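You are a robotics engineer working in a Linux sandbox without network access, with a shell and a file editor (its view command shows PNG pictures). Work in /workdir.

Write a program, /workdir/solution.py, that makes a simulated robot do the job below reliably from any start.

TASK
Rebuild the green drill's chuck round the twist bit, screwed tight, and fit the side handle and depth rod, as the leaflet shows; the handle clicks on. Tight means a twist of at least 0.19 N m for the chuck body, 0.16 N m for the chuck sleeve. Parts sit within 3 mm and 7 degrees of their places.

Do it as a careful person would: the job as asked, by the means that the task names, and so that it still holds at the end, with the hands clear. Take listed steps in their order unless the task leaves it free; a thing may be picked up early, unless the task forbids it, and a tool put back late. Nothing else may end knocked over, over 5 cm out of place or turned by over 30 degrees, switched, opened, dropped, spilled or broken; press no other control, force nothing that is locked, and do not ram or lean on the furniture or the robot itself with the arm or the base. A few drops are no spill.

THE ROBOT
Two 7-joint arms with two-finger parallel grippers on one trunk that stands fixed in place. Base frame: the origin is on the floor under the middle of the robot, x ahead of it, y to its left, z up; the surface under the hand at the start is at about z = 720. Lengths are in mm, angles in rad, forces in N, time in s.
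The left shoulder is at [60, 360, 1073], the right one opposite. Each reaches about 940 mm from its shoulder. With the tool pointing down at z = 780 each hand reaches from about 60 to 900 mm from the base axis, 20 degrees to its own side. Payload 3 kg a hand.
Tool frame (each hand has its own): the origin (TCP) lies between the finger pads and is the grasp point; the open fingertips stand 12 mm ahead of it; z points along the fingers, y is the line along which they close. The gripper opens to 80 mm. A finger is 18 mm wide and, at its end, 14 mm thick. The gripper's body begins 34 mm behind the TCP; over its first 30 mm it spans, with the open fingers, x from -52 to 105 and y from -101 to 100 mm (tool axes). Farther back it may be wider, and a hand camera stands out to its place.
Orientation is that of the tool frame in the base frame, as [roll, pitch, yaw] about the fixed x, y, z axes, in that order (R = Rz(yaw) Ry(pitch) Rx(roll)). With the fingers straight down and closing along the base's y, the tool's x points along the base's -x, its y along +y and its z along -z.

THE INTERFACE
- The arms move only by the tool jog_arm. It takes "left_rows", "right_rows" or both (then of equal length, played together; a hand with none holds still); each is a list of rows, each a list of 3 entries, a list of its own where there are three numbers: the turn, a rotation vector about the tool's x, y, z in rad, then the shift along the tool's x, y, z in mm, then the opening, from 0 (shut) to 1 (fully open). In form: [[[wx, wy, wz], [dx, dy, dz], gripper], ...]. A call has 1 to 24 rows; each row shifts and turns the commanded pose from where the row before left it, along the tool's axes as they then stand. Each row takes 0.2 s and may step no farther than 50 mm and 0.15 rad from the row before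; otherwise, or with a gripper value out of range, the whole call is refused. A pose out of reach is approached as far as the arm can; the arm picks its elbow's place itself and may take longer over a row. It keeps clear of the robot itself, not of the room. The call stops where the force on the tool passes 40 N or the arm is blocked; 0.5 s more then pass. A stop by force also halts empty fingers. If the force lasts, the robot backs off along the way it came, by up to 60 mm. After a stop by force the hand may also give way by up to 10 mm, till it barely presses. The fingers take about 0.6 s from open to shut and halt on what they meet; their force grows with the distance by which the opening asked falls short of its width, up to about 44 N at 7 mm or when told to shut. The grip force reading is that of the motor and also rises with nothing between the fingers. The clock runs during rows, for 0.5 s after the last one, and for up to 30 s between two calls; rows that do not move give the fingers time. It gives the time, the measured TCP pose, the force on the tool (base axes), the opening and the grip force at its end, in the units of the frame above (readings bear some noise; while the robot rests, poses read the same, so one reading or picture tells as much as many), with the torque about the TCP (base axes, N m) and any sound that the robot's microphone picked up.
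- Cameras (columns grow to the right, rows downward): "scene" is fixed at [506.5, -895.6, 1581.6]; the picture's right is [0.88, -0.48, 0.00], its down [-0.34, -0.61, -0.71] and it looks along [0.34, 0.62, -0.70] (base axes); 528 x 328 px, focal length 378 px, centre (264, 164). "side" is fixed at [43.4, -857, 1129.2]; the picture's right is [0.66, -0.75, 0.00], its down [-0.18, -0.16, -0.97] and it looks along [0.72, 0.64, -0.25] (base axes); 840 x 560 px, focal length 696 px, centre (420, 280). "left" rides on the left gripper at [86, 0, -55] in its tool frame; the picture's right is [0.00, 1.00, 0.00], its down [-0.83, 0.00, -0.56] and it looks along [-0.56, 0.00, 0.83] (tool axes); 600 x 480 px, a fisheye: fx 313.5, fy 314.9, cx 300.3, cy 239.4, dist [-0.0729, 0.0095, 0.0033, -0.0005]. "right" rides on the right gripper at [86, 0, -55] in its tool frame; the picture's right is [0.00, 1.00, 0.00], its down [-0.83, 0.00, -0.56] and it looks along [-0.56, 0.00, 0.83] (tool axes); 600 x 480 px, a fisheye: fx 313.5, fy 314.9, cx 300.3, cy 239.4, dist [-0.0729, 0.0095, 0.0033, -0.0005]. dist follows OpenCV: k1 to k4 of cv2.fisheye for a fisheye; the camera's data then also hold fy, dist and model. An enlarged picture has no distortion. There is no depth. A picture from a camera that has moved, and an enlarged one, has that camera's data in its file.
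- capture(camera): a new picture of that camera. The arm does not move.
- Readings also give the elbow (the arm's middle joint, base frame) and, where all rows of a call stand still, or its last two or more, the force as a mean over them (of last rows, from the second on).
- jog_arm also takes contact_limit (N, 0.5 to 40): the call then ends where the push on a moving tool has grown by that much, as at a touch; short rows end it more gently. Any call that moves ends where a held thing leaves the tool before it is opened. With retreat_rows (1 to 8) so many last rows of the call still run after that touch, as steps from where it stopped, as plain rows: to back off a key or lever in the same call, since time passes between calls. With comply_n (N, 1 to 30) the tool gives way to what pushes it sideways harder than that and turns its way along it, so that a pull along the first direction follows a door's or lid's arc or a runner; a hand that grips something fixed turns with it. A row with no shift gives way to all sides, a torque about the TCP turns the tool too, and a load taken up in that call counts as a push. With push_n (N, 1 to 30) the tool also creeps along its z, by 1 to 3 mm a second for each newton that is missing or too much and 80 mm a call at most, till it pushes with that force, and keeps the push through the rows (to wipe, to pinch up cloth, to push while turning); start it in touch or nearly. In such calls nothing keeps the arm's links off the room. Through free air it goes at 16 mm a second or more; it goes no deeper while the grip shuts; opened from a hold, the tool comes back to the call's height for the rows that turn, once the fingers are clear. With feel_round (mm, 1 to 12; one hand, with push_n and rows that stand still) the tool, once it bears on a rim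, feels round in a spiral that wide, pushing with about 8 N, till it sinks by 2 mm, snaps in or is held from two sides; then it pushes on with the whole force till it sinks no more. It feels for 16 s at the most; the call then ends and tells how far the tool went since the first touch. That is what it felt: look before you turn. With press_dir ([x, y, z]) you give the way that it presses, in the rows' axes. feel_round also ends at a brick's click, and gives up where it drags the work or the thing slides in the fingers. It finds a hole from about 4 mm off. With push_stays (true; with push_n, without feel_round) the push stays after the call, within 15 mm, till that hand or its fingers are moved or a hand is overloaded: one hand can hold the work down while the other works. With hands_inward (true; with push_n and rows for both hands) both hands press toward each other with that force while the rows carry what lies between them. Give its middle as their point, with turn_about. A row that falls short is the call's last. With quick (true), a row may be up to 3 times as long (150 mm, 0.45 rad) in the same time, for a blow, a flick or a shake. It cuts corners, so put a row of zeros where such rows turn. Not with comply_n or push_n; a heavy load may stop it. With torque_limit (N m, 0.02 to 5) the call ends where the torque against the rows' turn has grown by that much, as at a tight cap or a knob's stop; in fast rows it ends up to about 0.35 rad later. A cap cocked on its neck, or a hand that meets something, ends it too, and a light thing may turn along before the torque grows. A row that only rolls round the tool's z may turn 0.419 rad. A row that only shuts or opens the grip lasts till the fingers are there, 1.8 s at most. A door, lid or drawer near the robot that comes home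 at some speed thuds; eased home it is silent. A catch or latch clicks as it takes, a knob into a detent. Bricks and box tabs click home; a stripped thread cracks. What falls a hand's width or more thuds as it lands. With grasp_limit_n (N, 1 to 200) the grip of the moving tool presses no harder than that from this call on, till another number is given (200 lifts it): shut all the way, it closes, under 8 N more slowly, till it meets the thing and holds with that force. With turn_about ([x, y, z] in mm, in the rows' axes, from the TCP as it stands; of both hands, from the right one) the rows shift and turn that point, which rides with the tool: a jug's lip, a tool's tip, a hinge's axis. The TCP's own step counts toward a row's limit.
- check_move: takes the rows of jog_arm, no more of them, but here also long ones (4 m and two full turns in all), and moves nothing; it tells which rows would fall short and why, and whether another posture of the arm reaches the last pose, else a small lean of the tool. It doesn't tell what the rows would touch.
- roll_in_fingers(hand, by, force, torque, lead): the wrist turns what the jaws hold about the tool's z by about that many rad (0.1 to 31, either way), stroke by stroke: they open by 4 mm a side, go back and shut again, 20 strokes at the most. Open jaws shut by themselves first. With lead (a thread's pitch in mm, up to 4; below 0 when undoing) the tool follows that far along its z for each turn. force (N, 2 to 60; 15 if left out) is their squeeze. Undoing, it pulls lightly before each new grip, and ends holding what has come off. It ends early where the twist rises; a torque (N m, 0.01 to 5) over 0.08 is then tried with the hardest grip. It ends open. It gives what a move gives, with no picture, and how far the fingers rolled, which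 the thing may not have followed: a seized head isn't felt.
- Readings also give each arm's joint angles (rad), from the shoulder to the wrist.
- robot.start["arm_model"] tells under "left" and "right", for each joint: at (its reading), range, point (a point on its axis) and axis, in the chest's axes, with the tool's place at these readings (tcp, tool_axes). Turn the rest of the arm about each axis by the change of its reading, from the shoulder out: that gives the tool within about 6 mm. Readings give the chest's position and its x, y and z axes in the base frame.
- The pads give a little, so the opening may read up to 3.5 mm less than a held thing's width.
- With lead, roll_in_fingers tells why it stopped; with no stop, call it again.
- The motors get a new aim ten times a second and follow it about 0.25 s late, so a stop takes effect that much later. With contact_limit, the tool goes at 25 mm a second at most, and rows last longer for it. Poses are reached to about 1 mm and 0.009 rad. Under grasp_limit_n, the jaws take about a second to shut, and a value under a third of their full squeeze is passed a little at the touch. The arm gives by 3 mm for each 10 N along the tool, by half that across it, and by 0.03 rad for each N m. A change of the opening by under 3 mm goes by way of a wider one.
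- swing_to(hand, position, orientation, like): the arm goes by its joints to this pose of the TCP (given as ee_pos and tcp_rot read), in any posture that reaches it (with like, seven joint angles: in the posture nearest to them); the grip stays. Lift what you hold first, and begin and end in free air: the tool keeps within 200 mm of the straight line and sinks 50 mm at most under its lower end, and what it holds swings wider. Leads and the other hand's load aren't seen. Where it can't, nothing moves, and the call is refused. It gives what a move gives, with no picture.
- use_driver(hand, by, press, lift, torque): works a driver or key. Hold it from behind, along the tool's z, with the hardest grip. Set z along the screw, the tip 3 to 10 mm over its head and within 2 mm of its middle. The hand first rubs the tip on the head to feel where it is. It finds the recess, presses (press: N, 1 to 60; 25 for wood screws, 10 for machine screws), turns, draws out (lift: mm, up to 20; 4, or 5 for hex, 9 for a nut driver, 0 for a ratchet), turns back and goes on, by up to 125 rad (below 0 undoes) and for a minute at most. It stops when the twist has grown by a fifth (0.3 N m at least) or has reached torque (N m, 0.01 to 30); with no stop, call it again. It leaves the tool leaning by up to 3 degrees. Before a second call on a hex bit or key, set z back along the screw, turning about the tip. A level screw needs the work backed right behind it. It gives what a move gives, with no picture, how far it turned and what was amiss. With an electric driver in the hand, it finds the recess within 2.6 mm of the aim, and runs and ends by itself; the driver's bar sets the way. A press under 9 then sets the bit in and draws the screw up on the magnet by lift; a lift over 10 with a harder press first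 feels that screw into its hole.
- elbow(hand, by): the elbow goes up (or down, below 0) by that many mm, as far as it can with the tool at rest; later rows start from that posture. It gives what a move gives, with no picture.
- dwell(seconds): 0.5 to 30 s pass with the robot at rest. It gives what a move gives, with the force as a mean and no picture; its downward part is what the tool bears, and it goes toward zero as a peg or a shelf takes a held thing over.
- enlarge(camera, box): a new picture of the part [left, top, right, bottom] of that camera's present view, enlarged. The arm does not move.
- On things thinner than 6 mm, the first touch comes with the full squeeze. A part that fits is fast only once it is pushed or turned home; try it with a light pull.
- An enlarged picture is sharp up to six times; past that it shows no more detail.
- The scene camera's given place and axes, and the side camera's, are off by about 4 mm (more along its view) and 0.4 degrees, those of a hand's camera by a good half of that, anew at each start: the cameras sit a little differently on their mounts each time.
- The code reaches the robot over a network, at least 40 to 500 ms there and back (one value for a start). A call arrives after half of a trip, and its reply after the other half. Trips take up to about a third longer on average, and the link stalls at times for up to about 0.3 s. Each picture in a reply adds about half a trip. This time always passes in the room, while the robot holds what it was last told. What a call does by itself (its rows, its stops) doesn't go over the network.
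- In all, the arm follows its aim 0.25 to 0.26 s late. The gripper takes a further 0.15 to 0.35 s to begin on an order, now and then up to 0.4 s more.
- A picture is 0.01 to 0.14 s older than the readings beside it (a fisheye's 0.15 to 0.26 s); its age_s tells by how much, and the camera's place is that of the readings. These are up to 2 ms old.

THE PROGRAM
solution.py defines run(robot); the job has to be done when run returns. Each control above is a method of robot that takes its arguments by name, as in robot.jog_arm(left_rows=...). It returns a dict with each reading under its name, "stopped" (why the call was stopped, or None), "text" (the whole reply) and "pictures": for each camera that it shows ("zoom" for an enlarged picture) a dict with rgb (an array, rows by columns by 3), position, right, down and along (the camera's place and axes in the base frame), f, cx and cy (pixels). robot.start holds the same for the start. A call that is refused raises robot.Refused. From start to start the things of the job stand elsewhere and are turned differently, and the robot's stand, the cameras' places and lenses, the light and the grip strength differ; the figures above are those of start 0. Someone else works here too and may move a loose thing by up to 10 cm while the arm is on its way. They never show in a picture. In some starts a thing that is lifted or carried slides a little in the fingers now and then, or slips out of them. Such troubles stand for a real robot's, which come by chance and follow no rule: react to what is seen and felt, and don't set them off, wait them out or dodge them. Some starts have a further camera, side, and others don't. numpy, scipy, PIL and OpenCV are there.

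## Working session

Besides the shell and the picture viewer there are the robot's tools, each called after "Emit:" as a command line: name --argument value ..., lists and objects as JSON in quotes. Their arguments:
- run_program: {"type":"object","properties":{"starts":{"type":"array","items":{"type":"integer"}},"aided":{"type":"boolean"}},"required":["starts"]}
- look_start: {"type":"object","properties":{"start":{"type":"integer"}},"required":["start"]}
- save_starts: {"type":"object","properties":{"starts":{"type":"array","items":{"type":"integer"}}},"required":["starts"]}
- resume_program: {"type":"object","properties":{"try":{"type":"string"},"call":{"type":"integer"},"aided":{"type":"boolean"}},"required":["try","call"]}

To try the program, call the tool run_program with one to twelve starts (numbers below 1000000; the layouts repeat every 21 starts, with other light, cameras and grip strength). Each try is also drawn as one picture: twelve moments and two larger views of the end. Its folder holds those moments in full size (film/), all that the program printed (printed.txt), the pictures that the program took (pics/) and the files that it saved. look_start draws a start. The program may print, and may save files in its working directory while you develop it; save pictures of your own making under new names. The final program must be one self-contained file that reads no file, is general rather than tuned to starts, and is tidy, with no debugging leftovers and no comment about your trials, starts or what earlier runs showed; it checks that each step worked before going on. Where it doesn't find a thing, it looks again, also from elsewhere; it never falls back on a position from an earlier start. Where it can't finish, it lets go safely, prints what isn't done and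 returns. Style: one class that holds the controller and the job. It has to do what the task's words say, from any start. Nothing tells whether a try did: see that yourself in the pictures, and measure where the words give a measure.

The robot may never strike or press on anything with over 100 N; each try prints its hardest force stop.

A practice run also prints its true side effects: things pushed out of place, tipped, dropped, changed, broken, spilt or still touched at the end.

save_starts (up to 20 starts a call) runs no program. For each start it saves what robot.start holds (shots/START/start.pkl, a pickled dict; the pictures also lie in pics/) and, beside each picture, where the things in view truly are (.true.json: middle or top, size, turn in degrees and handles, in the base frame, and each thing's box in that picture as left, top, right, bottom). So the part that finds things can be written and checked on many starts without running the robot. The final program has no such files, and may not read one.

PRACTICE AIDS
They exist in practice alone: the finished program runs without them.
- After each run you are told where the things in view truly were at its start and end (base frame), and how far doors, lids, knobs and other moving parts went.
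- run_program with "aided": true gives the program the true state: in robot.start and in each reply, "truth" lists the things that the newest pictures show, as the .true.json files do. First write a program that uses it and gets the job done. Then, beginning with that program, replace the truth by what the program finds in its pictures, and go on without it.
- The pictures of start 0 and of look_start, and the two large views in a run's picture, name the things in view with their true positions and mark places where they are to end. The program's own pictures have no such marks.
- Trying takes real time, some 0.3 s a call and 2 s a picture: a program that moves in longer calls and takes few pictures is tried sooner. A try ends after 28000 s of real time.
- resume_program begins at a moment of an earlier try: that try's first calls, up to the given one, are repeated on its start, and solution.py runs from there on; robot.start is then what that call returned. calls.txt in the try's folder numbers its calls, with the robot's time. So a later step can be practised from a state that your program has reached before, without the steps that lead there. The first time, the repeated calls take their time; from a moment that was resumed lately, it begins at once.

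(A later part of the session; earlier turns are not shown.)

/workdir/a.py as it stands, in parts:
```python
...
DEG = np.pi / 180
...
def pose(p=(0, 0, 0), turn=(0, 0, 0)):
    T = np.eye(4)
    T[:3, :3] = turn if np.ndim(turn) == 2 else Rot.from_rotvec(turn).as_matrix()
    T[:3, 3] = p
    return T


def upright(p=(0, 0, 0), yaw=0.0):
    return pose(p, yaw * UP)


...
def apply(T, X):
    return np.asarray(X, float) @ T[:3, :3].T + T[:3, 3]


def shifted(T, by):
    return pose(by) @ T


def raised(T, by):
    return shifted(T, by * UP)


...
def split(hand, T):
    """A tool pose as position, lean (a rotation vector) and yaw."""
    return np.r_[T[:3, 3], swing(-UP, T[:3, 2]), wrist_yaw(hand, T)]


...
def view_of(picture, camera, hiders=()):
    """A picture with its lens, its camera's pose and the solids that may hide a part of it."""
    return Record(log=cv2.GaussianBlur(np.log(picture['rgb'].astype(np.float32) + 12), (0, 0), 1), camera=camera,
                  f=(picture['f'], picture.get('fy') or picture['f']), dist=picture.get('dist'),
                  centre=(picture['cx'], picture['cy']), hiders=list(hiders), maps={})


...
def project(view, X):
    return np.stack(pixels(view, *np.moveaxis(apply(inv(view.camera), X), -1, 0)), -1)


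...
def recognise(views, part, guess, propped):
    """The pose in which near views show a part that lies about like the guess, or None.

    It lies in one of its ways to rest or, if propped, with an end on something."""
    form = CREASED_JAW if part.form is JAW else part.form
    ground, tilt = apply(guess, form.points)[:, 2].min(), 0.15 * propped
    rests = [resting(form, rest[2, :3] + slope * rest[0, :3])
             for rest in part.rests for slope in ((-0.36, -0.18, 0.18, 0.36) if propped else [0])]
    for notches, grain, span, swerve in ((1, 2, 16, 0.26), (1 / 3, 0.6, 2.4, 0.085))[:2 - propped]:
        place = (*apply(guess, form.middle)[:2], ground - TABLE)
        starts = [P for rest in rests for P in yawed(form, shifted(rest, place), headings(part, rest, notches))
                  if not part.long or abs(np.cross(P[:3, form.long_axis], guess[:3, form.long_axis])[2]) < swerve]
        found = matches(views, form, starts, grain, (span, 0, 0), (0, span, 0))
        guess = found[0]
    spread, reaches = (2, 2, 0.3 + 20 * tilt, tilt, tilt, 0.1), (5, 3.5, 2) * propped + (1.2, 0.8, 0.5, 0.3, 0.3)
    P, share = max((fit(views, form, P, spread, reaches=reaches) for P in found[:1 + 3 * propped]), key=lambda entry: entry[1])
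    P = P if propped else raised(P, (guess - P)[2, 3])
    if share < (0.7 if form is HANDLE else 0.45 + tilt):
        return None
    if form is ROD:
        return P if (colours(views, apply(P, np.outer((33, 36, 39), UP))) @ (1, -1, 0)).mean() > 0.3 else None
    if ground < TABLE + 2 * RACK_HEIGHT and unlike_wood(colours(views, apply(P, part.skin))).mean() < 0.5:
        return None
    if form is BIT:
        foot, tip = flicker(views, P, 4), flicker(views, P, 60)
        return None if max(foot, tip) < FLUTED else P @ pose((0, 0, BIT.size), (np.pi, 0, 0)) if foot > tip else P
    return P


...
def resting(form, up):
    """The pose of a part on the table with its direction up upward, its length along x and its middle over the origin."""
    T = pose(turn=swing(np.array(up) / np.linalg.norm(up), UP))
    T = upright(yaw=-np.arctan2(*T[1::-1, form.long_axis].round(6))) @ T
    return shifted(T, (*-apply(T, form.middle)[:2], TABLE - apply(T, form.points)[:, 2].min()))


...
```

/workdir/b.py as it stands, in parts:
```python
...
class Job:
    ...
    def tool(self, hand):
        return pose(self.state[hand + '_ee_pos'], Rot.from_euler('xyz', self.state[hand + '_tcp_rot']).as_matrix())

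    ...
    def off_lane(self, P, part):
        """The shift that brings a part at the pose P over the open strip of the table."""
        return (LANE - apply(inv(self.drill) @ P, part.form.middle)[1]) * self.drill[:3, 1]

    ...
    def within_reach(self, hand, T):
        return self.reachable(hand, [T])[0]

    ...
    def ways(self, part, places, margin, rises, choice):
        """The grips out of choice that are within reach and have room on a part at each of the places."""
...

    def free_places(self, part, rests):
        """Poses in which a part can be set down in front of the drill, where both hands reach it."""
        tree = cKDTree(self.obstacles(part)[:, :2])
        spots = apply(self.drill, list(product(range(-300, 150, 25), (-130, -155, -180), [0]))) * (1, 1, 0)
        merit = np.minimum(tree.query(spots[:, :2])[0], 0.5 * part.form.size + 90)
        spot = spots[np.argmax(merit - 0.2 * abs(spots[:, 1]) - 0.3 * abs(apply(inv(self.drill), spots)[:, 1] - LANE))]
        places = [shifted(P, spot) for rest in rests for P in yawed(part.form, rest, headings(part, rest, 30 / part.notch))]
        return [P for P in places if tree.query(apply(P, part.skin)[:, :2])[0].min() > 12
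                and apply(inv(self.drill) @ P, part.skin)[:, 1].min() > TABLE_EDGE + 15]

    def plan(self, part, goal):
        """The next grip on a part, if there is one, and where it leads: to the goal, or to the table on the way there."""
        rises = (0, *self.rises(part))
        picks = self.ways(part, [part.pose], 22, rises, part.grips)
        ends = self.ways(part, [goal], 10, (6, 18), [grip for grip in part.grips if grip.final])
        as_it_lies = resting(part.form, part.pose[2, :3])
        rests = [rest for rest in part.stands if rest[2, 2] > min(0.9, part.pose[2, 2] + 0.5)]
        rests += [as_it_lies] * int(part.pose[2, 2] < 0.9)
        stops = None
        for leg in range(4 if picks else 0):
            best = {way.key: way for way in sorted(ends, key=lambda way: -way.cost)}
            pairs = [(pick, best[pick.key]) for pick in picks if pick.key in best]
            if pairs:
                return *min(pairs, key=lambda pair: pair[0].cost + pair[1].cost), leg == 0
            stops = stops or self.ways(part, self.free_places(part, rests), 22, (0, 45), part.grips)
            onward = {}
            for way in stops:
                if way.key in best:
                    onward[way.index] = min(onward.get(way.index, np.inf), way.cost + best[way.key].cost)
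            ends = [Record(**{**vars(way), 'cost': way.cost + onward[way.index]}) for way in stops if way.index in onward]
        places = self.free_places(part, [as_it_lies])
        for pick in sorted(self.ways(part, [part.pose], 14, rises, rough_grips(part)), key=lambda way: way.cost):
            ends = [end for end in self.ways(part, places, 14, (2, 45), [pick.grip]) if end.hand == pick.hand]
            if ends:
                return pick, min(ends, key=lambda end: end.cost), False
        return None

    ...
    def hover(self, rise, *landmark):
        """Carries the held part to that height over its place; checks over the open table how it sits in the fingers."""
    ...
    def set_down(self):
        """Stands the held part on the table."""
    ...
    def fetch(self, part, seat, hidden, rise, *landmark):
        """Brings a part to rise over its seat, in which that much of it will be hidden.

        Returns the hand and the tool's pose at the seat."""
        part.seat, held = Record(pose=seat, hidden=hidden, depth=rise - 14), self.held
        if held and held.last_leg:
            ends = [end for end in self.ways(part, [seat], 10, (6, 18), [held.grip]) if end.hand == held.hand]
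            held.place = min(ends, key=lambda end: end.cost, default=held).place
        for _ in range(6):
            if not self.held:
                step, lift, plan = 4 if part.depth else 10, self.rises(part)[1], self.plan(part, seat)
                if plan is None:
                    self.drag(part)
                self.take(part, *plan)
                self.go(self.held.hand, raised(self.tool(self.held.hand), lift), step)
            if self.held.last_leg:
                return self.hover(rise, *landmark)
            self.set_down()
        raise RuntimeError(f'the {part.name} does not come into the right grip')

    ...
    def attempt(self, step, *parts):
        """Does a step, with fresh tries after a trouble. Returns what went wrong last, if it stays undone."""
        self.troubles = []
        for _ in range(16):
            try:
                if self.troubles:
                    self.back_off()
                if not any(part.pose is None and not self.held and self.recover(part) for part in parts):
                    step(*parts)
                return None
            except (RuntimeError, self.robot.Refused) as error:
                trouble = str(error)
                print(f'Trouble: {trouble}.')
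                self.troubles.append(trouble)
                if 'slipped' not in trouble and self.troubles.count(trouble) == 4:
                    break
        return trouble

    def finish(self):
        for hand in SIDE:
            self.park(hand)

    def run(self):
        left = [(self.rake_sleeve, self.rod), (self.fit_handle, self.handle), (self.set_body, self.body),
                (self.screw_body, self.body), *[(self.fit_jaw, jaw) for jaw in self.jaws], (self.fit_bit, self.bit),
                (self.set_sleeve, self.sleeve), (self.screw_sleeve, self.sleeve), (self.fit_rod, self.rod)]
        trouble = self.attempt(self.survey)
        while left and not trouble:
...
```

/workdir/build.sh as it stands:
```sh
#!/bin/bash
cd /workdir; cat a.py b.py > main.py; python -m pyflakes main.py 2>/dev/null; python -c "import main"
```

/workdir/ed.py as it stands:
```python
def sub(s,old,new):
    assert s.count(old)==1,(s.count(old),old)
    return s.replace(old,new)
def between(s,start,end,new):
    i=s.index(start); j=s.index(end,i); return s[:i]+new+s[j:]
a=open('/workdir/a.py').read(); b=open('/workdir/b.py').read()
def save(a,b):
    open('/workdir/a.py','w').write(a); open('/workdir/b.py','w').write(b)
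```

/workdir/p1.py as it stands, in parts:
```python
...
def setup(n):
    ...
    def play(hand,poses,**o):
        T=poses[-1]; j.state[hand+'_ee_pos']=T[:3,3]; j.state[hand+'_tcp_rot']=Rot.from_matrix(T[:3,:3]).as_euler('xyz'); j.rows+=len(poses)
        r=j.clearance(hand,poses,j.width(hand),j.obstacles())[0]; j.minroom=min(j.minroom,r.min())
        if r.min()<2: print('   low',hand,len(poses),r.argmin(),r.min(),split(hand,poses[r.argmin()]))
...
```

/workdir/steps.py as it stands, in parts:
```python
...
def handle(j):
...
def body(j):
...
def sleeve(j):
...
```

```bash
cd /workdir && cat > p4.py <<'E'
# offline: side view poses for all final grips
from p1 import *
class Done(Exception): pass
for n in map(int,sys.argv[1:]):
    j=setup(n); D=j.drill; B=upright(D[:3,3]+3.85*UP); del j.check_hold
    j.handle.pose=D@pose((0,0,-22)); j.body.pose=B
    for k,q in enumerate(j.jaws): q.pose=B@upright(yaw=k*120*DEG)@pose((SLOT,0,18))
    def zoom(h,X,m=0):
        T=j.tool(h); H=j.tool(j.held.hand); C=apply(H@j.held.hold,j.held.part.form.middle); cam=T@MOUNT; d=C-cam[:3,3]
        lens=view_of(j.robot.start['pictures'][h],cam)
        raise Done(f"view {np.round(split(h,T)/([1]*3+[DEG]*4))[[0,1,2,6]]} align {abs(d[:2]@H[:2,1])/np.linalg.norm(d[:2]):.2f} dist {np.linalg.norm(d):.0f} mark uv {project(lens,X).mean(0).round()}")
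    j.zoom=zoom
    for part,g,r,mark in [(j.rod,j.rod.pose,45,(RACK,j.rack)),(j.bit,raised(B,18),46,(BODY,B)),(j.rod,D@pose((LUG,0,-22+RING_TOP-30)),45,(SLEEVE,raised(B,11.5)))]:
        keep=part.pose; part.pose=None
        for gi,grip in enumerate(part.grips):
            for h in SIDE:
                ends=[e for e in j.ways(part,[g],10,(6,18),[grip]) if e.hand==h] if grip.final and (gi>2 or gi==0) else []
                if not ends or mark[0] is RACK and gi>3: continue
                e=min(ends,key=lambda e:e.cost); j.held=None
                for k in SIDE: j.play(k,[HOME[k]])
                j.held=Record(hand=h,part=part,grip=grip,hold=inv(grip.pose),place=e.place,last_leg=True); j.state[h+'_width']=6
                T=raised(e.place,r)@grip.pose; T=shifted(T,j.off_lane(raised(e.place,r),part)); j.play(h,[j.within_reach(h,T)]); j.rows=0
                try: j.hover(r,*mark)
                except (Done,RuntimeError) as x: print(n,part.name,h,gi,np.round(split(h,T)/([1]*3+[DEG]*4))[3:],x,'rows',j.rows,flush=True)
                j.held=None
        part.pose=keep if mark[0] is RACK else g
        if part is j.bit: j.sleeve.pose=raised(B,11.5)
E
python p4.py 0 1 2>&1 | cut -c1-200
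```

```text
0 depth rod left 0 [-29. -24.   0. -50.] view [548. -37. 921.  45.] align 1.00 dist 272 mark uv [238. 279.] rows 15
0 depth rod right 3 [-14. -39.   0. -20.] view [ 694.  217.  921. -105.] align 1.00 dist 272 mark uv [462. 174.] rows 26
0 depth rod left 3 [-36. -21.   0. -60.] view [524.  -6. 921.  30.] align 1.00 dist 272 mark uv [267. 285.] rows 14
0 twist bit right 0 [  0. -35.   0.  -0.] view [ 655.   21. 1147.  -90.] align 1.00 dist 274 mark uv [415. 200.] rows 23
0 twist bit left 0 [-12. -33.   0. -20.] view [ 616. -277. 1147.   75.] align 1.00 dist 274 mark uv [197. 217.] rows 20
0 twist bit right 3 [ -0. -38.   0.  -0.] view [ 655.   22. 1147.  -90.] align 1.00 dist 274 mark uv [415. 200.] rows 23
0 twist bit left 3 [ -7. -37.   0. -10.] view [ 616. -276. 1147.   75.] align 1.00 dist 274 mark uv [196. 217.] rows 20
0 twist bit right 4 [ 52. -30.   0.  60.] view [ 523.  -54. 1147.  -30.] align 1.00 dist 274 mark uv [347. 249.] rows 16
0 twist bit left 4 [ -0. -60.   0.   0.] view [ 655. -281. 1147.   90.] align 1.00 dist 274 mark uv [185. 200.] rows 23
<sys>:0: UserWarning: Gimbal lock detected. Setting third angle to zero since it is not possible to uniquely determine all angles.
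/workdir/main.py:1298: UserWarning: Gimbal lock detected. Setting third angle to zero since it is not possible to uniquely determine all angles.
  self.travel(held.hand, self.within_reach(held.hand, stop))
   low right 1 0 -1.0 [ 648.75 -137.45 1073.85    1.2    -1.01    0.      0.87]
   low right 3 0 -1.0 [ 648.75 -137.45 1085.52    1.2    -1.01    0.      0.87]
0 twist bit right 5 [ 69. -58.   0.  50.] view [ 548.  -23. 1192.  -45.] align 1.00 dist 274 mark uv [365. 213.] rows 18
   low left 1 0 -1.0 [ 646.57 -134.86 1073.85    0.79   -1.36    0.      0.52]
   low left 3 0 -1.0 [ 646.57 -134.86 1085.52    0.79   -1.36    0.      0.52]
0 twist bit left 5 [ 45. -78.   0.  30.] view [ 731. -261. 1192.  120.] align 1.00 dist 274 mark uv [194. 128.] rows 38
0 twist bit right 9 [ 90.  -0.   0. -90.] view [ 503. -130. 1147.    0.] align 1.00 dist 274 mark uv [300. 255.] rows 18
0 twist bit left 9 [-89. -16.   0. 100.] view [ 509. -169. 1147.   15.] align 1.00 dist 274 mark uv [276. 253.] rows 9
0 twist bit right 10 [ 59.  10.  -0. -80.] view [ 503. -130. 1147.    0.] align 0.98 dist 274 mark uv [300. 255.] rows 18
0 twist bit left 10 [  -0.  -60.    0. -180.] view [ 655. -281. 1147.   90.] align 1.00 dist 274 mark uv [185. 200.] rows 23
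0 depth rod right 0 [ 36. -13.   0.  70.] view [ 509. -131. 1102.  -15.] align 1.00 dist 272 mark uv [357. 292.] rows 18
0 depth rod right 3 [ 36. -21.   0.  60.] view [ 524.  -94. 1102.  -30.] align 1.00 dist 272 mark uv [381. 285.] rows 17
0 depth rod left 3 [ -0. -41.   0.   0.] view [ 655. -321. 1102.   90.] align 1.00 dist 272 mark uv [186. 267.] rows 29
0 depth rod right 4 [ 55. -32.   0.  60.] view [ 524.  -94. 1102.  -30.] align 1.00 dist 272 mark uv [381. 285.] rows 17
0 depth rod left 4 [ -0. -63.   0.   0.] view [ 655. -321. 1102.   90.] align 1.00 dist 272 mark uv [186. 267.] rows 26
0 depth rod right 5 [ 81. -47.   0.  60.] view [ 524.  -94. 1102.  -30.] align 1.00 dist 272 mark uv [381. 285.] rows 17
   low left 1 0 -1.0 [ 646.91 -172.75 1056.83    0.56   -1.53    0.      0.35]
   low left 6 0 -1.0 [ 646.91 -172.75 1066.46    0.56   -1.53    0.      0.35]
0 depth rod left 5 [ 32. -88.   0.  20.] view [ 694. -316. 1232.  105.] align 1.00 dist 272 mark uv [195. 159.] rows 48
0 depth rod right 7 [  92.  -16.    0. -100.] view [ 508. -130. 1102.  -15.] align 1.00 dist 272 mark uv [357. 292.] rows 18
0 depth rod left 7 [   0.  -93.    0. -180.] view [ 655. -321. 1102.   90.] align 1.00 dist 272 mark uv [186. 267.] rows 23
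0 depth rod right 8 [ 62.  11.  -0. -80.] view [ 503. -170. 1102.    0.] align 0.98 dist 272 mark uv [331. 297.] rows 19
0 depth rod left 8 [   0.  -63.    0. -180.] view [ 655. -321. 1102.   90.] align 1.00 dist 272 mark uv [186. 267.] rows 26
1 depth rod left 0 [-33. -19.   0. -60.] view [524.  94. 921.  30.] align 1.00 dist 272 mark uv [267. 285.] rows 17
1 depth rod left 3 [-36. -21.   0. -60.] view [524.  94. 921.  30.] align 1.00 dist 272 mark uv [267. 285.] rows 17
1 twist bit right 0 [  0. -35.   0.  -0.] view [ 655.  121. 1147.  -90.] align 1.00 dist 274 mark uv [415. 200.] rows 23
1 twist bit left 0 [  0. -35.   0.   0.] view [ 655. -182. 1147.   90.] align 1.00 dist 274 mark uv [186. 200.] rows 23
1 twist bit right 3 [ -0. -38.   0.  -0.] view [ 655.  122. 1147.  -90.] align 1.00 dist 274 mark uv [415. 200.] rows 23
1 twist bit left 3 [ -0. -38.   0.   0.] view [ 655. -181. 1147.   90.] align 1.00 dist 274 mark uv [185. 200.] rows 23
1 twist bit right 4 [ 56. -21.   0.  70.] view [ 508.    9. 1147.  -15.] align 1.00 dist 274 mark uv [324. 253.] rows 14
1 twist bit left 4 [-56. -21.   0. -70.] view [ 509.  -69. 1147.   15.] align 1.00 dist 274 mark uv [276. 253.] rows 12
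1 twist bit right 5 [ 78. -45.   0.  60.] view [ 523.   46. 1147.  -30.] align 1.00 dist 274 mark uv [347. 249.] rows 13
   low left 1 0 -1.0 [ 648.75  -37.45 1073.85    1.2    -1.01    0.      0.87]
   low left 3 0 -1.0 [ 648.75  -37.45 1085.52    1.2    -1.01    0.      0.87]
1 twist bit left 5 [ 69. -58.   0.  50.] view [ 523.   46. 1192.  -30.] align 0.98 dist 274 mark uv [345. 221.] rows 33
1 twist bit right 9 [  89.  -16.    0. -100.] view [ 508.    9. 1147.  -15.] align 1.00 dist 274 mark uv [324. 253.] rows 14
1 twist bit left 9 [-89. -16.   0. 100.] view [ 509.  -69. 1147.   15.] align 1.00 dist 274 mark uv [276. 253.] rows 12
1 twist bit right 10 [ 59.  10.  -0. -80.] view [ 508.  -69. 1147.   15.] align 1.00 dist 274 mark uv [277. 253.] rows 16
1 twist bit left 10 [-59.  10.   0.  80.] view [ 509.    9. 1147.  -15.] align 1.00 dist 274 mark uv [324. 253.] rows 14
1 depth rod right 0 [ 36. -13.   0.  70.] view [ 509.  -31. 1102.  -15.] align 1.00 dist 272 mark uv [357. 292.] rows 15
1 depth rod left 0 [ 13. -36.   0.  20.] view [ 694. -216. 1102.  105.] align 1.00 dist 272 mark uv [171. 252.] rows 29
1 depth rod right 3 [ 36. -21.   0.  60.] view [ 524.    6. 1102.  -30.] align 1.00 dist 272 mark uv [381. 285.] rows 14
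1 depth rod left 3 [  7. -41.   0.  10.] view [ 694. -216. 1102.  105.] align 1.00 dist 272 mark uv [171. 252.] rows 26
1 depth rod right 4 [ 59. -22.   0.  70.] view [ 508.  -30. 1102.  -15.] align 1.00 dist 272 mark uv [357. 292.] rows 15
1 depth rod left 4 [ 32. -55.   0.  30.] view [ 731. -201. 1102.  120.] align 1.00 dist 272 mark uv [161. 234.] rows 29
1 depth rod right 5 [ 88. -32.   0.  70.] view [ 508.  -30. 1102.  -15.] align 1.00 dist 272 mark uv [357. 292.] rows 15
   low left 1 0 -1.0 [ 648.4   -75.34 1056.83    1.05   -1.25    0.      0.7 ]
   low left 6 0 -1.0 [ 648.4   -75.34 1066.46    1.05   -1.25    0.      0.7 ]
1 depth rod left 5 [ 60. -71.   0.  40.] view [ 524.    6. 1232.  -30.] align 0.94 dist 272 mark uv [369. 199.] rows 38
1 depth rod right 7 [  92.  -16.    0. -100.] view [ 508.  -30. 1102.  -15.] align 1.00 dist 272 mark uv [357. 292.] rows 15
1 depth rod left 7 [  47.  -81.    0. -150.] view [ 731. -201. 1102.  120.] align 1.00 dist 272 mark uv [161. 234.] rows 29
1 depth rod right 8 [ 62.  11.  -0. -80.] view [ 508. -109. 1102.   15.] align 1.00 dist 272 mark uv [305. 298.] rows 17
1 depth rod left 8 [  32.  -55.    0. -150.] view [ 731. -201. 1102.  120.] align 1.00 dist 272 mark uv [161. 234.] rows 29
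```

Emit:
run_program --starts '[44,49,50,51,57,59]' --aided true

```text
start 44: the program ran to its end; ended at 154 s after 83 calls; force stops 0; side effects: dr body is still touched; picture: runs/024_start44/film.png
truly, at the start (base frame, mm): chuck jaw middle [775.0, 181.0, 761.0], turned -90.0 degrees; chuck jaw middle [775.0, 131.0, 761.0], turned -90.0 degrees; chuck jaw middle [775.0, 81.0, 761.0], turned -90.0 degrees; lacing twist bit middle [825.0, 130.0, 772.0], turned -90.0 degrees; depth rod middle [825.0, 70.0, 787.0], turned -90.0 degrees; side handle middle [656.0, -32.0, 735.0], turned -60.0 degrees; chuck body middle [663.0, -268.0, 736.0], turned 67.0 degrees; chuck sleeve middle [787.0, -377.0, 738.0], turned -50.0 degrees; spare burr middle [825.0, 190.0, 756.0], turned -90.0 degrees
truly, at the end (base frame, mm): chuck jaw middle [775.0, 181.0, 761.0], turned -90.0 degrees; chuck jaw middle [775.0, 131.0, 761.0], turned -90.0 degrees; chuck jaw middle [775.0, 81.0, 761.0], turned -90.0 degrees; lacing twist bit middle [825.0, 130.0, 772.0], turned -90.0 degrees; depth rod middle [825.0, 70.0, 787.0], turned -90.0 degrees; side handle middle [780.0, -85.0, 933.0], turned -90.0 degrees; chuck body middle [663.0, -269.0, 781.0], turned 67.0 degrees; chuck sleeve middle [787.0, -377.0, 738.0], turned -50.0 degrees; drill leaflet middle [1043.0, -437.0, 853.0], turned -93.0 degrees
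 self.check_hold(*landmark)
    ~~~~~~~~~~~~~~~^^^^^^^^^^^
  File "/workdir/main.py", line 995, in check_hold
    held.hold = refit_hold(views, held.part, T, held.hold)
                ~~~~~~~~~~^^^^^^^^^^^^^^^^^^^^^^^^^^^^^^^^
  File "/workdir/main.py", line 437, in refit_hold
    for span, turn in ((1.5, 0), (12, 6 * DEG), (12, 24 * DEG))[thin:]:
                      ~~~~~~~~~~~~~~~~~~~~~~~~~~~~~~~~~~~~~~~~~^^^^^^^
TypeError: slice indices must be integers or None or have an __index__ method

start 49: the program ran to its end; ended at 186 s after 110 calls; force stops 0; side effects: dr body is still touched; picture: runs/024_start49/film.png
truly, at the start (base frame, mm): chuck jaw middle [775.0, 281.0, 761.0], turned -90.0 degrees; chuck jaw middle [775.0, 231.0, 761.0], turned -90.0 degrees; chuck jaw middle [775.0, 181.0, 761.0], turned -90.0 degrees; lacing twist bit middle [825.0, 230.0, 772.0], turned -90.0 degrees; depth rod middle [825.0, 170.0, 787.0], turned -90.0 degrees; side handle middle [710.0, 183.0, 735.0], turned -86.0 degrees; chuck body middle [782.0, -368.0, 736.0], turned -106.0 degrees; chuck sleeve middle [666.0, -340.0, 738.0], turned 73.0 degrees
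truly, at the end (base frame, mm): chuck jaw middle [775.0, 281.0, 761.0], turned -90.0 degrees; chuck jaw middle [775.0, 231.0, 761.0], turned -90.0 degrees; chuck jaw middle [775.0, 181.0, 761.0], turned -90.0 degrees; lacing twist bit middle [825.0, 230.0, 772.0], turned -90.0 degrees; depth rod middle [825.0, 170.0, 787.0], turned -90.0 degrees; side handle middle [780.0, 15.0, 933.0], turned -90.0 degrees; chuck body middle [661.0, -371.0, 781.0], turned -106.0 degrees; chuck sleeve middle [666.0, -340.0, 738.0], turned 73.0 degrees; drill leaflet middle [1051.0, -281.0, 853.0], turned -96.0 degrees
#42 t=67.5 Trouble: the side handle slipped (induced).
 self.check_hold(*landmark)
    ~~~~~~~~~~~~~~~^^^^^^^^^^^
  File "/workdir/main.py", line 995, in check_hold
    held.hold = refit_hold(views, held.part, T, held.hold)
                ~~~~~~~~~~^^^^^^^^^^^^^^^^^^^^^^^^^^^^^^^^
  File "/workdir/main.py", line 437, in refit_hold
    for span, turn in ((1.5, 0), (12, 6 * DEG), (12, 24 * DEG))[thin:]:
                      ~~~~~~~~~~~~~~~~~~~~~~~~~~~~~~~~~~~~~~~~~^^^^^^^
TypeError: slice indices must be integers or None or have an __index__ method

start 50: the program ran to its end; ended at 159 s after 83 calls; force stops 0; side effects: dr body is still touched; picture: runs/024_start50/film.png
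truly, at the start (base frame, mm): chuck jaw middle [775.0, 281.0, 761.0], turned -90.0 degrees; chuck jaw middle [775.0, 231.0, 761.0], turned -90.0 degrees; chuck jaw middle [775.0, 181.0, 761.0], turned -90.0 degrees; lacing twist bit middle [825.0, 230.0, 772.0], turned -90.0 degrees; depth rod middle [825.0, 170.0, 787.0], turned -90.0 degrees; side handle middle [678.0, 209.0, 735.0], turned 63.0 degrees; chuck body middle [823.0, -383.0, 736.0], turned -3.0 degrees; chuck sleeve middle [698.0, 24.0, 738.0], turned -74.0 degrees
truly, at the end (base frame, mm): chuck jaw middle [775.0, 281.0, 761.0], turned -90.0 degrees; chuck jaw middle [775.0, 231.0, 761.0], turned -90.0 degrees; chuck jaw middle [775.0, 181.0, 761.0], turned -90.0 degrees; lacing twist bit middle [825.0, 230.0, 772.0], turned -90.0 degrees; depth rod middle [825.0, 170.0, 787.0], turned -90.0 degrees; side handle middle [780.0, 15.0, 933.0], turned -90.0 degrees; chuck body middle [657.0, -383.0, 781.0], turned -3.0 degrees; chuck sleeve middle [698.0, 24.0, 738.0], turned -74.0 degrees; drill leaflet middle [1106.0, -291.0, 853.0], turned -92.0 degrees
 self.check_hold(*landmark)
    ~~~~~~~~~~~~~~~^^^^^^^^^^^
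  File "/workdir/main.py", line 995, in check_hold
    held.hold = refit_hold(views, held.part, T, held.hold)
                ~~~~~~~~~~^^^^^^^^^^^^^^^^^^^^^^^^^^^^^^^^
  File "/workdir/main.py", line 437, in refit_hold
    for span, turn in ((1.5, 0), (12, 6 * DEG), (12, 24 * DEG))[thin:]:
                      ~~~~~~~~~~~~~~~~~~~~~~~~~~~~~~~~~~~~~~~~~^^^^^^^
TypeError: slice indices must be integers or None or have an __index__ method

start 51: the program ran to its end; ended at 107 s after 61 calls; force stops 0; side effects: dr body is still touched; picture: runs/024_start51/film.png
truly, at the start (base frame, mm): chuck jaw middle [775.0, 281.0, 761.0], turned -90.0 degrees; chuck jaw middle [775.0, 231.0, 761.0], turned -90.0 degrees; chuck jaw middle [775.0, 181.0, 761.0], turned -90.0 degrees; lacing twist bit middle [825.0, 230.0, 772.0], turned -90.0 degrees; depth rod middle [825.0, 170.0, 787.0], turned -90.0 degrees; side handle middle [633.0, 77.0, 735.0], turned 51.0 degrees; chuck body middle [702.0, -246.0, 736.0], turned 17.0 degrees; chuck sleeve middle [637.0, -434.0, 738.0], turned 91.0 degrees
truly, at the end (base frame, mm): chuck jaw middle [775.0, 281.0, 761.0], turned -90.0 degrees; chuck jaw middle [775.0, 231.0, 761.0], turned -90.0 degrees; chuck jaw middle [775.0, 181.0, 761.0], turned -90.0 degrees; lacing twist bit middle [825.0, 230.0, 772.0], turned -90.0 degrees; depth rod middle [825.0, 170.0, 787.0], turned -90.0 degrees; side handle middle [779.0, 15.0, 933.0], turned -89.0 degrees; chuck body middle [702.0, -246.0, 781.0], turned 17.0 degrees; chuck sleeve middle [637.0, -434.0, 738.0], turned 91.0 degrees; drill leaflet middle [982.0, -419.0, 853.0], turned -105.0 degrees
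 self.check_hold(*landmark)
    ~~~~~~~~~~~~~~~^^^^^^^^^^^
  File "/workdir/main.py", line 995, in check_hold
    held.hold = refit_hold(views, held.part, T, held.hold)
                ~~~~~~~~~~^^^^^^^^^^^^^^^^^^^^^^^^^^^^^^^^
  File "/workdir/main.py", line 437, in refit_hold
    for span, turn in ((1.5, 0), (12, 6 * DEG), (12, 24 * DEG))[thin:]:
                      ~~~~~~~~~~~~~~~~~~~~~~~~~~~~~~~~~~~~~~~~~^^^^^^^
TypeError: slice indices must be integers or None or have an __index__ method

start 57: the program ran to its end; ended at 182 s after 105 calls; force stops 0; side effects: dr body is still touched; picture: runs/024_start57/film.png
truly, at the start (base frame, mm): chuck jaw middle [775.0, 281.0, 761.0], turned -90.0 degrees; chuck jaw middle [775.0, 231.0, 761.0], turned -90.0 degrees; chuck jaw middle [775.0, 181.0, 761.0], turned -90.0 degrees; lacing twist bit middle [825.0, 230.0, 772.0], turned -90.0 degrees; depth rod middle [825.0, 170.0, 787.0], turned -90.0 degrees; side handle middle [665.0, 262.0, 735.0], turned 130.0 degrees; chuck body middle [701.0, -249.0, 736.0], turned 173.0 degrees; chuck sleeve middle [637.0, -325.0, 738.0], turned 10.0 degrees
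truly, at the end (base frame, mm): chuck jaw middle [775.0, 281.0, 761.0], turned -90.0 degrees; chuck jaw middle [775.0, 231.0, 761.0], turned -90.0 degrees; chuck jaw middle [775.0, 181.0, 761.0], turned -90.0 degrees; lacing twist bit middle [825.0, 230.0, 772.0], turned -90.0 degrees; depth rod middle [825.0, 170.0, 787.0], turned -90.0 degrees; side handle middle [781.0, 15.0, 933.0], turned -91.0 degrees; chuck body middle [701.0, -248.0, 781.0], turned 173.0 degrees; chuck sleeve middle [637.0, -325.0, 738.0], turned 10.0 degrees; drill leaflet middle [982.0, -263.0, 853.0], turned -84.0 degrees
#37 t=0 Trouble: the side handle is not where it was.
 self.check_hold(*landmark)
    ~~~~~~~~~~~~~~~^^^^^^^^^^^
  File "/workdir/main.py", line 995, in check_hold
    held.hold = refit_hold(views, held.part, T, held.hold)
                ~~~~~~~~~~^^^^^^^^^^^^^^^^^^^^^^^^^^^^^^^^
  File "/workdir/main.py", line 437, in refit_hold
    for span, turn in ((1.5, 0), (12, 6 * DEG), (12, 24 * DEG))[thin:]:
                      ~~~~~~~~~~~~~~~~~~~~~~~~~~~~~~~~~~~~~~~~~^^^^^^^
TypeError: slice indices must be integers or None or have an __index__ method

start 59: the program ran to its end; ended at 203 s after 117 calls; force stops 0; side effects: dr body is still touched; picture: runs/024_start59/film.png
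truly, at the start (base frame, mm): chuck jaw middle [775.0, 281.0, 761.0], turned -90.0 degrees; chuck jaw middle [775.0, 231.0, 761.0], turned -90.0 degrees; chuck jaw middle [775.0, 181.0, 761.0], turned -90.0 degrees; lacing twist bit middle [825.0, 230.0, 772.0], turned -90.0 degrees; depth rod middle [825.0, 170.0, 787.0], turned -90.0 degrees; side handle middle [654.0, 251.0, 735.0], turned 164.0 degrees; chuck body middle [639.0, -261.0, 736.0], turned 17.0 degrees; chuck sleeve middle [789.0, -289.0, 738.0], turned -114.0 degrees
truly, at the end (base frame, mm): chuck jaw middle [775.0, 281.0, 761.0], turned -90.0 degrees; chuck jaw middle [775.0, 231.0, 761.0], turned -90.0 degrees; chuck jaw middle [775.0, 181.0, 761.0], turned -90.0 degrees; lacing twist bit middle [825.0, 230.0, 772.0], turned -90.0 degrees; depth rod middle [825.0, 170.0, 787.0], turned -90.0 degrees; side handle middle [780.0, 15.0, 933.0], turned -90.0 degrees; chuck body middle [639.0, -259.0, 781.0], turned 17.0 degrees; chuck sleeve middle [789.0, -289.0, 738.0], turned -114.0 degrees
#81 t=138.0 Trouble: the chuck body slipped (induced).
#98 t=171.2 Trouble: the chuck body slipped out of the fingers.
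 self.check_hold(*landmark)
    ~~~~~~~~~~~~~~~^^^^^^^^^^^
  File "/workdir/main.py", line 995, in check_hold
    held.hold = refit_hold(views, held.part, T, held.hold)
                ~~~~~~~~~~^^^^^^^^^^^^^^^^^^^^^^^^^^^^^^^^
  File "/workdir/main.py", line 437, in refit_hold
    for span, turn in ((1.5, 0), (12, 6 * DEG), (12, 24 * DEG))[thin:]:
                      ~~~~~~~~~~~~~~~~~~~~~~~~~~~~~~~~~~~~~~~~~^^^^^^^
TypeError: slice indices must be integers or None or have an __index__ method
```

```bash
cd /workdir && cat > ed4.py <<'E'
from ed import *
a=sub(a,"(12, 24 * DEG))[thin:]:","(12, 24 * DEG))[int(thin):]:")
b=sub(b,'''    def free_places(self''','''    def best_end(self, part, way, places, margin, rises):
        """The best of the places to which the hand and the grip of a way can bring a part, or None."""
        ends = [end for end in self.ways(part, places, margin, rises, [way.grip]) if end.hand == way.hand]
        return min(ends, key=lambda end: end.cost, default=None)

    def free_places(self''')
b=between(b,"            ends = [end for end in self.ways(part, places, 14","        return None\n\n    def way_out",'''            end = self.best_end(part, pick, places, 14, (2, 45))
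            if end:
                return pick, end, False
''')
b=between(b,"            ends = [end for end in self.ways(part, [seat]","        for _ in range(6):",'''            held.place = (self.best_end(part, held, [seat], 10, (6, 18)) or held).place
''')
b=sub(b,'''    def finish(self):
        for hand''','''    def finish(self):
        """Sets down what is still held, and takes both hands home."""
        if self.held:
            held, part = self.held, self.held.part
            as_held = resting(part.form, (self.tool(held.hand) @ held.hold)[2, :3])
            ends = [self.best_end(part, held, self.free_places(part, rests), 14, (2, 45)) for rests in (part.rests, [as_held])]
            held.place, held.last_leg = (ends[0] or ends[1] or held).place, False
            self.set_down()
        for hand''')
b=sub(b,"except (RuntimeError, self.robot.Refused) as error:","except (RuntimeError, ValueError, self.robot.Refused) as error:")
save(a,b)
E
python ed4.py && ./build.sh && python h1.py body,jaw,handle,sleeve runs/023_start{1,20} && rm -rf runs/024*
```

```text
3_start1 44 andle lean0 prior [ 0.1  1.2 -0.6] new [-0.4  0.4 -1.2] tilt0.2 true 0 0.78 0.6s
3_start1 62 andle lean0 prior [-0.4 -0.1 -0.1] new [ 0.1  0.6 -0.4] tilt1.1 true 0 0.7 0.85 0.8s
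3_start1 82 body lean0 prior [-0.5  0.1 -0.1] new [ 0.5  0.2 -1.1] tilt0.5 true 0 0.9 0.2s
3_start1 145 jaw lean0 prior [-0.5 -0.5 -0.2] new [-1.2 -0.5  1.2] tilt1.4 true 0 1.0 0.2s
3_start1 179 jaw lean15 prior [-0.2 -0.5 -0.5] new [ 0.5 -0.3 -0.7] tilt0.7 true 0 0.96 0.2s
3_start1 200 jaw lean0 prior [-0.8 -0.1 -0.6] new [ 0.2 -0.2 -0.6] tilt3.2 true 3 0.97 0.2s
3_start1 238 jaw lean15 prior [ 0.1  1.2 -0. ] new [ 0.   0.  -0.4] tilt3.2 true 0 0.9 0.1s
3_start1 259 jaw lean12 prior [ 0.2 -0.2 -1.3] new [ 0.3 -1.1 -1.9] tilt1.9 true 2 0.87 0.2s
3_start1 278 jaw lean8 prior [-0.9  0.4  6.4] new [-0.2  0.3  0.2] tilt3.0 true 0 0.01 0.94 0.3s
3_start1 370 sleeve lean52 prior [-0.2  0.4  0.3] new [-0.3  0.4  0.2] tilt0.1 true 0 0.97 0.1s
3_start20 62 andle lean0 prior [-0.7 -0.4 -0.2] new [-0.9 -0.6 -0.3] tilt0.5 true 0 0.82 0.4s
3_start20 87 body lean0 prior [-0.3  0.2  0.5] new [ 0.5  0.2 -0.5] tilt0.3 true 0 0.95 0.1s
3_start20 153 jaw lean0 prior [-0.3 -0.4  0.1] new [ 0.4 -0.4 -0.7] tilt0.8 true 0 1.0 0.2s
3_start20 169 jaw lean8 prior [ 0.3 -0.5  0.1] new [ 1.  -0.4 -0.5] tilt1.4 true 1 0.96 0.1s
3_start20 190 jaw lean0 prior [-0.8  0.  -0. ] new [ 0.2 -0.  -0.3] tilt2.9 true 2 0.97 0.2s
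3_start20 219 jaw lean30 prior [ 0.5 -0.2 -0.6] new [ 1.4  0.  -0.6] tilt0.7 true 1 0.93 0.1s
3_start20 232 jaw lean8 prior [ 0.1  0.1 -0.3] new [ 1.  0. -1.] tilt1.4 true 0 0.97 0.3s
3_start20 252 jaw lean12 prior [-0.5 -0.5 -0.2] new [-0.5 -0.1 -0.3] tilt1.9 true 2 0.96 0.3s
3_start20 267 jaw lean8 prior [-0.1 -0.  -0.6] new [ 0.8 -0.2 -1.3] tilt1.2 true 0 0.86 0.3s
3_start20 371 sleeve lean52 prior [-0.  -0.1 -0.2] new [-0.2  0.  -0.2] tilt0.2 true 0 0.98 0.3s
```

Emit:
run_program --starts '[44,49,50,51,57,59]' --aided true

```text
start 44: the program ran to its end; ended at 402 s after 194 calls; force stops 0; side effects: dr jaw0 is still touched; picture: runs/025_start44/film.png
truly, at the start (base frame, mm): chuck jaw middle [775.0, 181.0, 761.0], turned -90.0 degrees; chuck jaw middle [775.0, 131.0, 761.0], turned -90.0 degrees; chuck jaw middle [775.0, 81.0, 761.0], turned -90.0 degrees; lacing twist bit middle [825.0, 130.0, 772.0], turned -90.0 degrees; depth rod middle [825.0, 70.0, 787.0], turned -90.0 degrees; side handle middle [656.0, -32.0, 735.0], turned -60.0 degrees; chuck body middle [663.0, -268.0, 736.0], turned 67.0 degrees; chuck sleeve middle [787.0, -377.0, 738.0], turned -50.0 degrees; spare burr middle [825.0, 190.0, 756.0], turned -90.0 degrees
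truly, at the end (base frame, mm): chuck jaw middle [649.0, 24.0, 736.0], turned -91.0 degrees; chuck jaw middle [775.0, 131.0, 761.0], turned -90.0 degrees; chuck jaw middle [775.0, 81.0, 761.0], turned -90.0 degrees; lacing twist bit middle [825.0, 130.0, 772.0], turned -90.0 degrees; depth rod middle [825.0, 70.0, 787.0], turned -90.0 degrees; side handle middle [780.0, -85.0, 933.0], turned -90.0 degrees; chuck body middle [780.0, -130.0, 961.0], turned 53.0 degrees; chuck sleeve middle [787.0, -377.0, 738.0], turned -50.0 degrees; spare burr middle [825.0, 190.0, 756.0], turned -90.0 degrees
#79 t=151.8 Trouble: the chuck body slipped out of the fingers.
#100 t=199.3 Trouble: the chuck body slipped (induced).
#159 t=340.6 Trouble: something lies where the chuck jaw was to stand.
#164 t=348.4 Trouble: something lies where the chuck jaw was to stand.
#169 t=356.3 Trouble: something lies where the chuck jaw was to stand.
#174 t=364.2 Trouble: something lies where the chuck jaw was to stand.
#179 t=372.7 Trouble: something lies where the chuck jaw was to stand.
#184 t=381.9 Trouble: something lies where the chuck jaw was to stand.
#189 t=390.9 Trouble: something lies where the chuck jaw was to stand.
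#194 t=401.6 Trouble: something lies where the chuck jaw was to stand.
#194 t=401.6 Not fitted: chuck jaw, twist bit, chuck sleeve, depth rod; something lies where the chuck jaw was to stand.

start 49: the program ran to its end; ended at 1068 s after 459 calls; force stops 0; side effects: none; picture: runs/025_start49/film.png
truly, at the start (base frame, mm): chuck jaw middle [775.0, 281.0, 761.0], turned -90.0 degrees; chuck jaw middle [775.0, 231.0, 761.0], turned -90.0 degrees; chuck jaw middle [775.0, 181.0, 761.0], turned -90.0 degrees; lacing twist bit middle [825.0, 230.0, 772.0], turned -90.0 degrees; depth rod middle [825.0, 170.0, 787.0], turned -90.0 degrees; side handle middle [710.0, 183.0, 735.0], turned -86.0 degrees; chuck body middle [782.0, -368.0, 736.0], turned -106.0 degrees; chuck sleeve middle [666.0, -340.0, 738.0], turned 73.0 degrees
truly, at the end (base frame, mm): chuck jaw middle [788.0, -27.0, 978.0], turned 18.0 degrees; chuck jaw middle [774.0, -25.0, 978.0], turned 138.0 degrees; chuck jaw middle [778.0, -38.0, 978.0], turned -102.0 degrees; lacing twist bit middle [885.0, 180.0, 723.0], turned -53.0 degrees; depth rod middle [825.0, 170.0, 787.0], turned -90.0 degrees; side handle middle [780.0, 15.0, 933.0], turned -90.0 degrees; chuck body middle [780.0, -30.0, 961.0], turned -102.0 degrees; chuck sleeve middle [666.0, -340.0, 738.0], turned 73.0 degrees
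#147 t=274.0 Trouble: the chuck jaw slipped (induced).
#260 t=522.6 Trouble: the twist bit slipped (induced).
#288 t=591.2 Trouble: the twist bit had to be moved into the open.
#332 t=0 Trouble: the twist bit does not stay in its place.
#426 t=0 Trouble: the twist bit is nowhere to be seen.
#455 t=0 Trouble: the twist bit cannot be reached where it lies.
#456 t=1010.2 Trouble: the twist bit cannot be reached where it lies.
#457 t=1026.8 Trouble: the twist bit cannot be reached where it lies.
#458 t=1047.8 Trouble: the twist bit cannot be reached where it lies.
#459 t=1067.9 Not fitted: twist bit, chuck sleeve, depth rod; the twist bit cannot be reached where it lies.

start 50: the program ran to its end; ended at 1012 s after 462 calls; force stops 0; side effects: none; picture: runs/025_start50/film.png
truly, at the start (base frame, mm): chuck jaw middle [775.0, 281.0, 761.0], turned -90.0 degrees; chuck jaw middle [775.0, 231.0, 761.0], turned -90.0 degrees; chuck jaw middle [775.0, 181.0, 761.0], turned -90.0 degrees; lacing twist bit middle [825.0, 230.0, 772.0], turned -90.0 degrees; depth rod middle [825.0, 170.0, 787.0], turned -90.0 degrees; side handle middle [678.0, 209.0, 735.0], turned 63.0 degrees; chuck body middle [823.0, -383.0, 736.0], turned -3.0 degrees; chuck sleeve middle [698.0, 24.0, 738.0], turned -74.0 degrees
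truly, at the end (base frame, mm): chuck jaw middle [788.0, -30.0, 978.0], turned -5.0 degrees; chuck jaw middle [776.0, -22.0, 978.0], turned 116.0 degrees; chuck jaw middle [775.0, -37.0, 978.0], turned -123.0 degrees; lacing twist bit middle [780.0, -29.0, 1009.0], turned 12.0 degrees; depth rod middle [780.0, -70.0, 969.0], turned 159.0 degrees; side handle middle [780.0, 15.0, 933.0], turned -90.0 degrees; chuck body middle [780.0, -30.0, 961.0], turned -4.0 degrees; chuck sleeve middle [780.0, -30.0, 973.0], turned 53.0 degrees
#81 t=154.7 Trouble: the chuck body slipped (induced).
#201 t=427.7 Trouble: the chuck jaw slipped (induced).
#251 t=550.0 Trouble: the twist bit slipped (induced).
#416 t=915.6 Trouble: the depth rod slipped (induced).
#462 t=1011.8 The chuck is rebuilt and tight; the side handle and the depth rod are on.

start 51: the program ran to its end; ended at 865 s after 316 calls; force stops 0; side effects: none; picture: runs/025_start51/film.png
truly, at the start (base frame, mm): chuck jaw middle [775.0, 281.0, 761.0], turned -90.0 degrees; chuck jaw middle [775.0, 231.0, 761.0], turned -90.0 degrees; chuck jaw middle [775.0, 181.0, 761.0], turned -90.0 degrees; lacing twist bit middle [825.0, 230.0, 772.0], turned -90.0 degrees; depth rod middle [825.0, 170.0, 787.0], turned -90.0 degrees; side handle middle [633.0, 77.0, 735.0], turned 51.0 degrees; chuck body middle [702.0, -246.0, 736.0], turned 17.0 degrees; chuck sleeve middle [637.0, -434.0, 738.0], turned 91.0 degrees
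truly, at the end (base frame, mm): chuck jaw middle [788.0, -27.0, 978.0], turned 21.0 degrees; chuck jaw middle [714.0, -91.0, 723.0], turned -8.0 degrees; chuck jaw middle [775.0, 181.0, 761.0], turned -90.0 degrees; lacing twist bit middle [825.0, 230.0, 772.0], turned -90.0 degrees; depth rod middle [825.0, 170.0, 787.0], turned -90.0 degrees; side handle middle [778.0, 15.0, 933.0], turned -88.0 degrees; chuck body middle [780.0, -30.0, 961.0], turned 22.0 degrees; chuck sleeve middle [637.0, -434.0, 738.0], turned 91.0 degrees
#122 t=236.1 Trouble: the chuck jaw slipped (induced).
#138 t=0 Trouble: the chuck jaw is not where it was.
#157 t=0 Trouble: the chuck jaw is not where it was.
#201 t=458.8 Trouble: the chuck jaw slipped out of the fingers.
#300 t=716.2 Trouble: the chuck jaw slipped out of the fingers.
#312 t=0 Trouble: the chuck jaw cannot be reached where it lies.
#313 t=769.2 Trouble: the chuck jaw cannot be reached where it lies.
#314 t=799.9 Trouble: the chuck jaw cannot be reached where it lies.
#315 t=830.7 Trouble: the chuck jaw cannot be reached where it lies.
#316 t=864.8 Not fitted: chuck jaw, twist bit, chuck sleeve, depth rod; the chuck jaw cannot be reached where it lies.

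start 57: the program ran to its end; ended at 1177 s after 511 calls; force stops 0; side effects: none; picture: runs/025_start57/film.png
truly, at the start (base frame, mm): chuck jaw middle [775.0, 281.0, 761.0], turned -90.0 degrees; chuck jaw middle [775.0, 231.0, 761.0], turned -90.0 degrees; chuck jaw middle [775.0, 181.0, 761.0], turned -90.0 degrees; lacing twist bit middle [825.0, 230.0, 772.0], turned -90.0 degrees; depth rod middle [825.0, 170.0, 787.0], turned -90.0 degrees; side handle middle [665.0, 262.0, 735.0], turned 130.0 degrees; chuck body middle [701.0, -249.0, 736.0], turned 173.0 degrees; chuck sleeve middle [637.0, -325.0, 738.0], turned 10.0 degrees
truly, at the end (base frame, mm): chuck jaw middle [775.0, 281.0, 761.0], turned -90.0 degrees; chuck jaw middle [775.0, 231.0, 761.0], turned -90.0 degrees; chuck jaw middle [775.0, 181.0, 761.0], turned -90.0 degrees; lacing twist bit middle [825.0, 230.0, 772.0], turned -90.0 degrees; depth rod middle [825.0, 170.0, 787.0], turned -90.0 degrees; side handle middle [781.0, 15.0, 933.0], turned -91.0 degrees; chuck body middle [785.0, -34.0, 968.0], turned 163.0 degrees; chuck sleeve middle [637.0, -325.0, 738.0], turned 10.0 degrees
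#63 t=113.7 Trouble: the side handle slipped (induced).
#152 t=0 Trouble: the side handle is nowhere to be seen.
#228 t=533.9 Trouble: the chuck body slipped (induced).
#298 t=0 Trouble: the chuck body is nowhere to be seen.
#369 t=0 Trouble: the chuck body is nowhere to be seen.
#437 t=0 Trouble: the chuck body is nowhere to be seen.
#510 t=0 Trouble: the chuck body is nowhere to be seen.
#511 t=1177.2 Not fitted: chuck body, chuck jaw, twist bit, chuck sleeve, depth rod; the chuck body is nowhere to be seen.

start 59: the program ran to its end; ended at 956 s after 360 calls; force stops 0; side effects: dr handle on the floor; picture: runs/025_start59/film.png
truly, at the start (base frame, mm): chuck jaw middle [775.0, 281.0, 761.0], turned -90.0 degrees; chuck jaw middle [775.0, 231.0, 761.0], turned -90.0 degrees; chuck jaw middle [775.0, 181.0, 761.0], turned -90.0 degrees; lacing twist bit middle [825.0, 230.0, 772.0], turned -90.0 degrees; depth rod middle [825.0, 170.0, 787.0], turned -90.0 degrees; side handle middle [654.0, 251.0, 735.0], turned 164.0 degrees; chuck body middle [639.0, -261.0, 736.0], turned 17.0 degrees; chuck sleeve middle [789.0, -289.0, 738.0], turned -114.0 degrees
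truly, at the end (base frame, mm): chuck jaw middle [775.0, 281.0, 761.0], turned -90.0 degrees; chuck jaw middle [775.0, 231.0, 761.0], turned -90.0 degrees; chuck jaw middle [775.0, 181.0, 761.0], turned -90.0 degrees; lacing twist bit middle [825.0, 230.0, 772.0], turned -90.0 degrees; depth rod middle [825.0, 170.0, 787.0], turned -90.0 degrees; side handle middle [491.0, -50.0, 15.0], turned -164.0 degrees; chuck body middle [639.0, -261.0, 736.0], turned 17.0 degrees; chuck sleeve middle [789.0, -289.0, 738.0], turned -114.0 degrees
#64 t=104.5 Trouble: the side handle slipped (induced).
#135 t=0 Trouble: the side handle is nowhere to be seen.
#213 t=0 Trouble: the side handle is nowhere to be seen.
#291 t=0 Trouble: the side handle is nowhere to be seen.
#359 t=0 Trouble: the side handle is nowhere to be seen.
#360 t=955.5 Not fitted: side handle, chuck body, chuck jaw, twist bit, chuck sleeve, depth rod; the side handle is nowhere to be seen.
```

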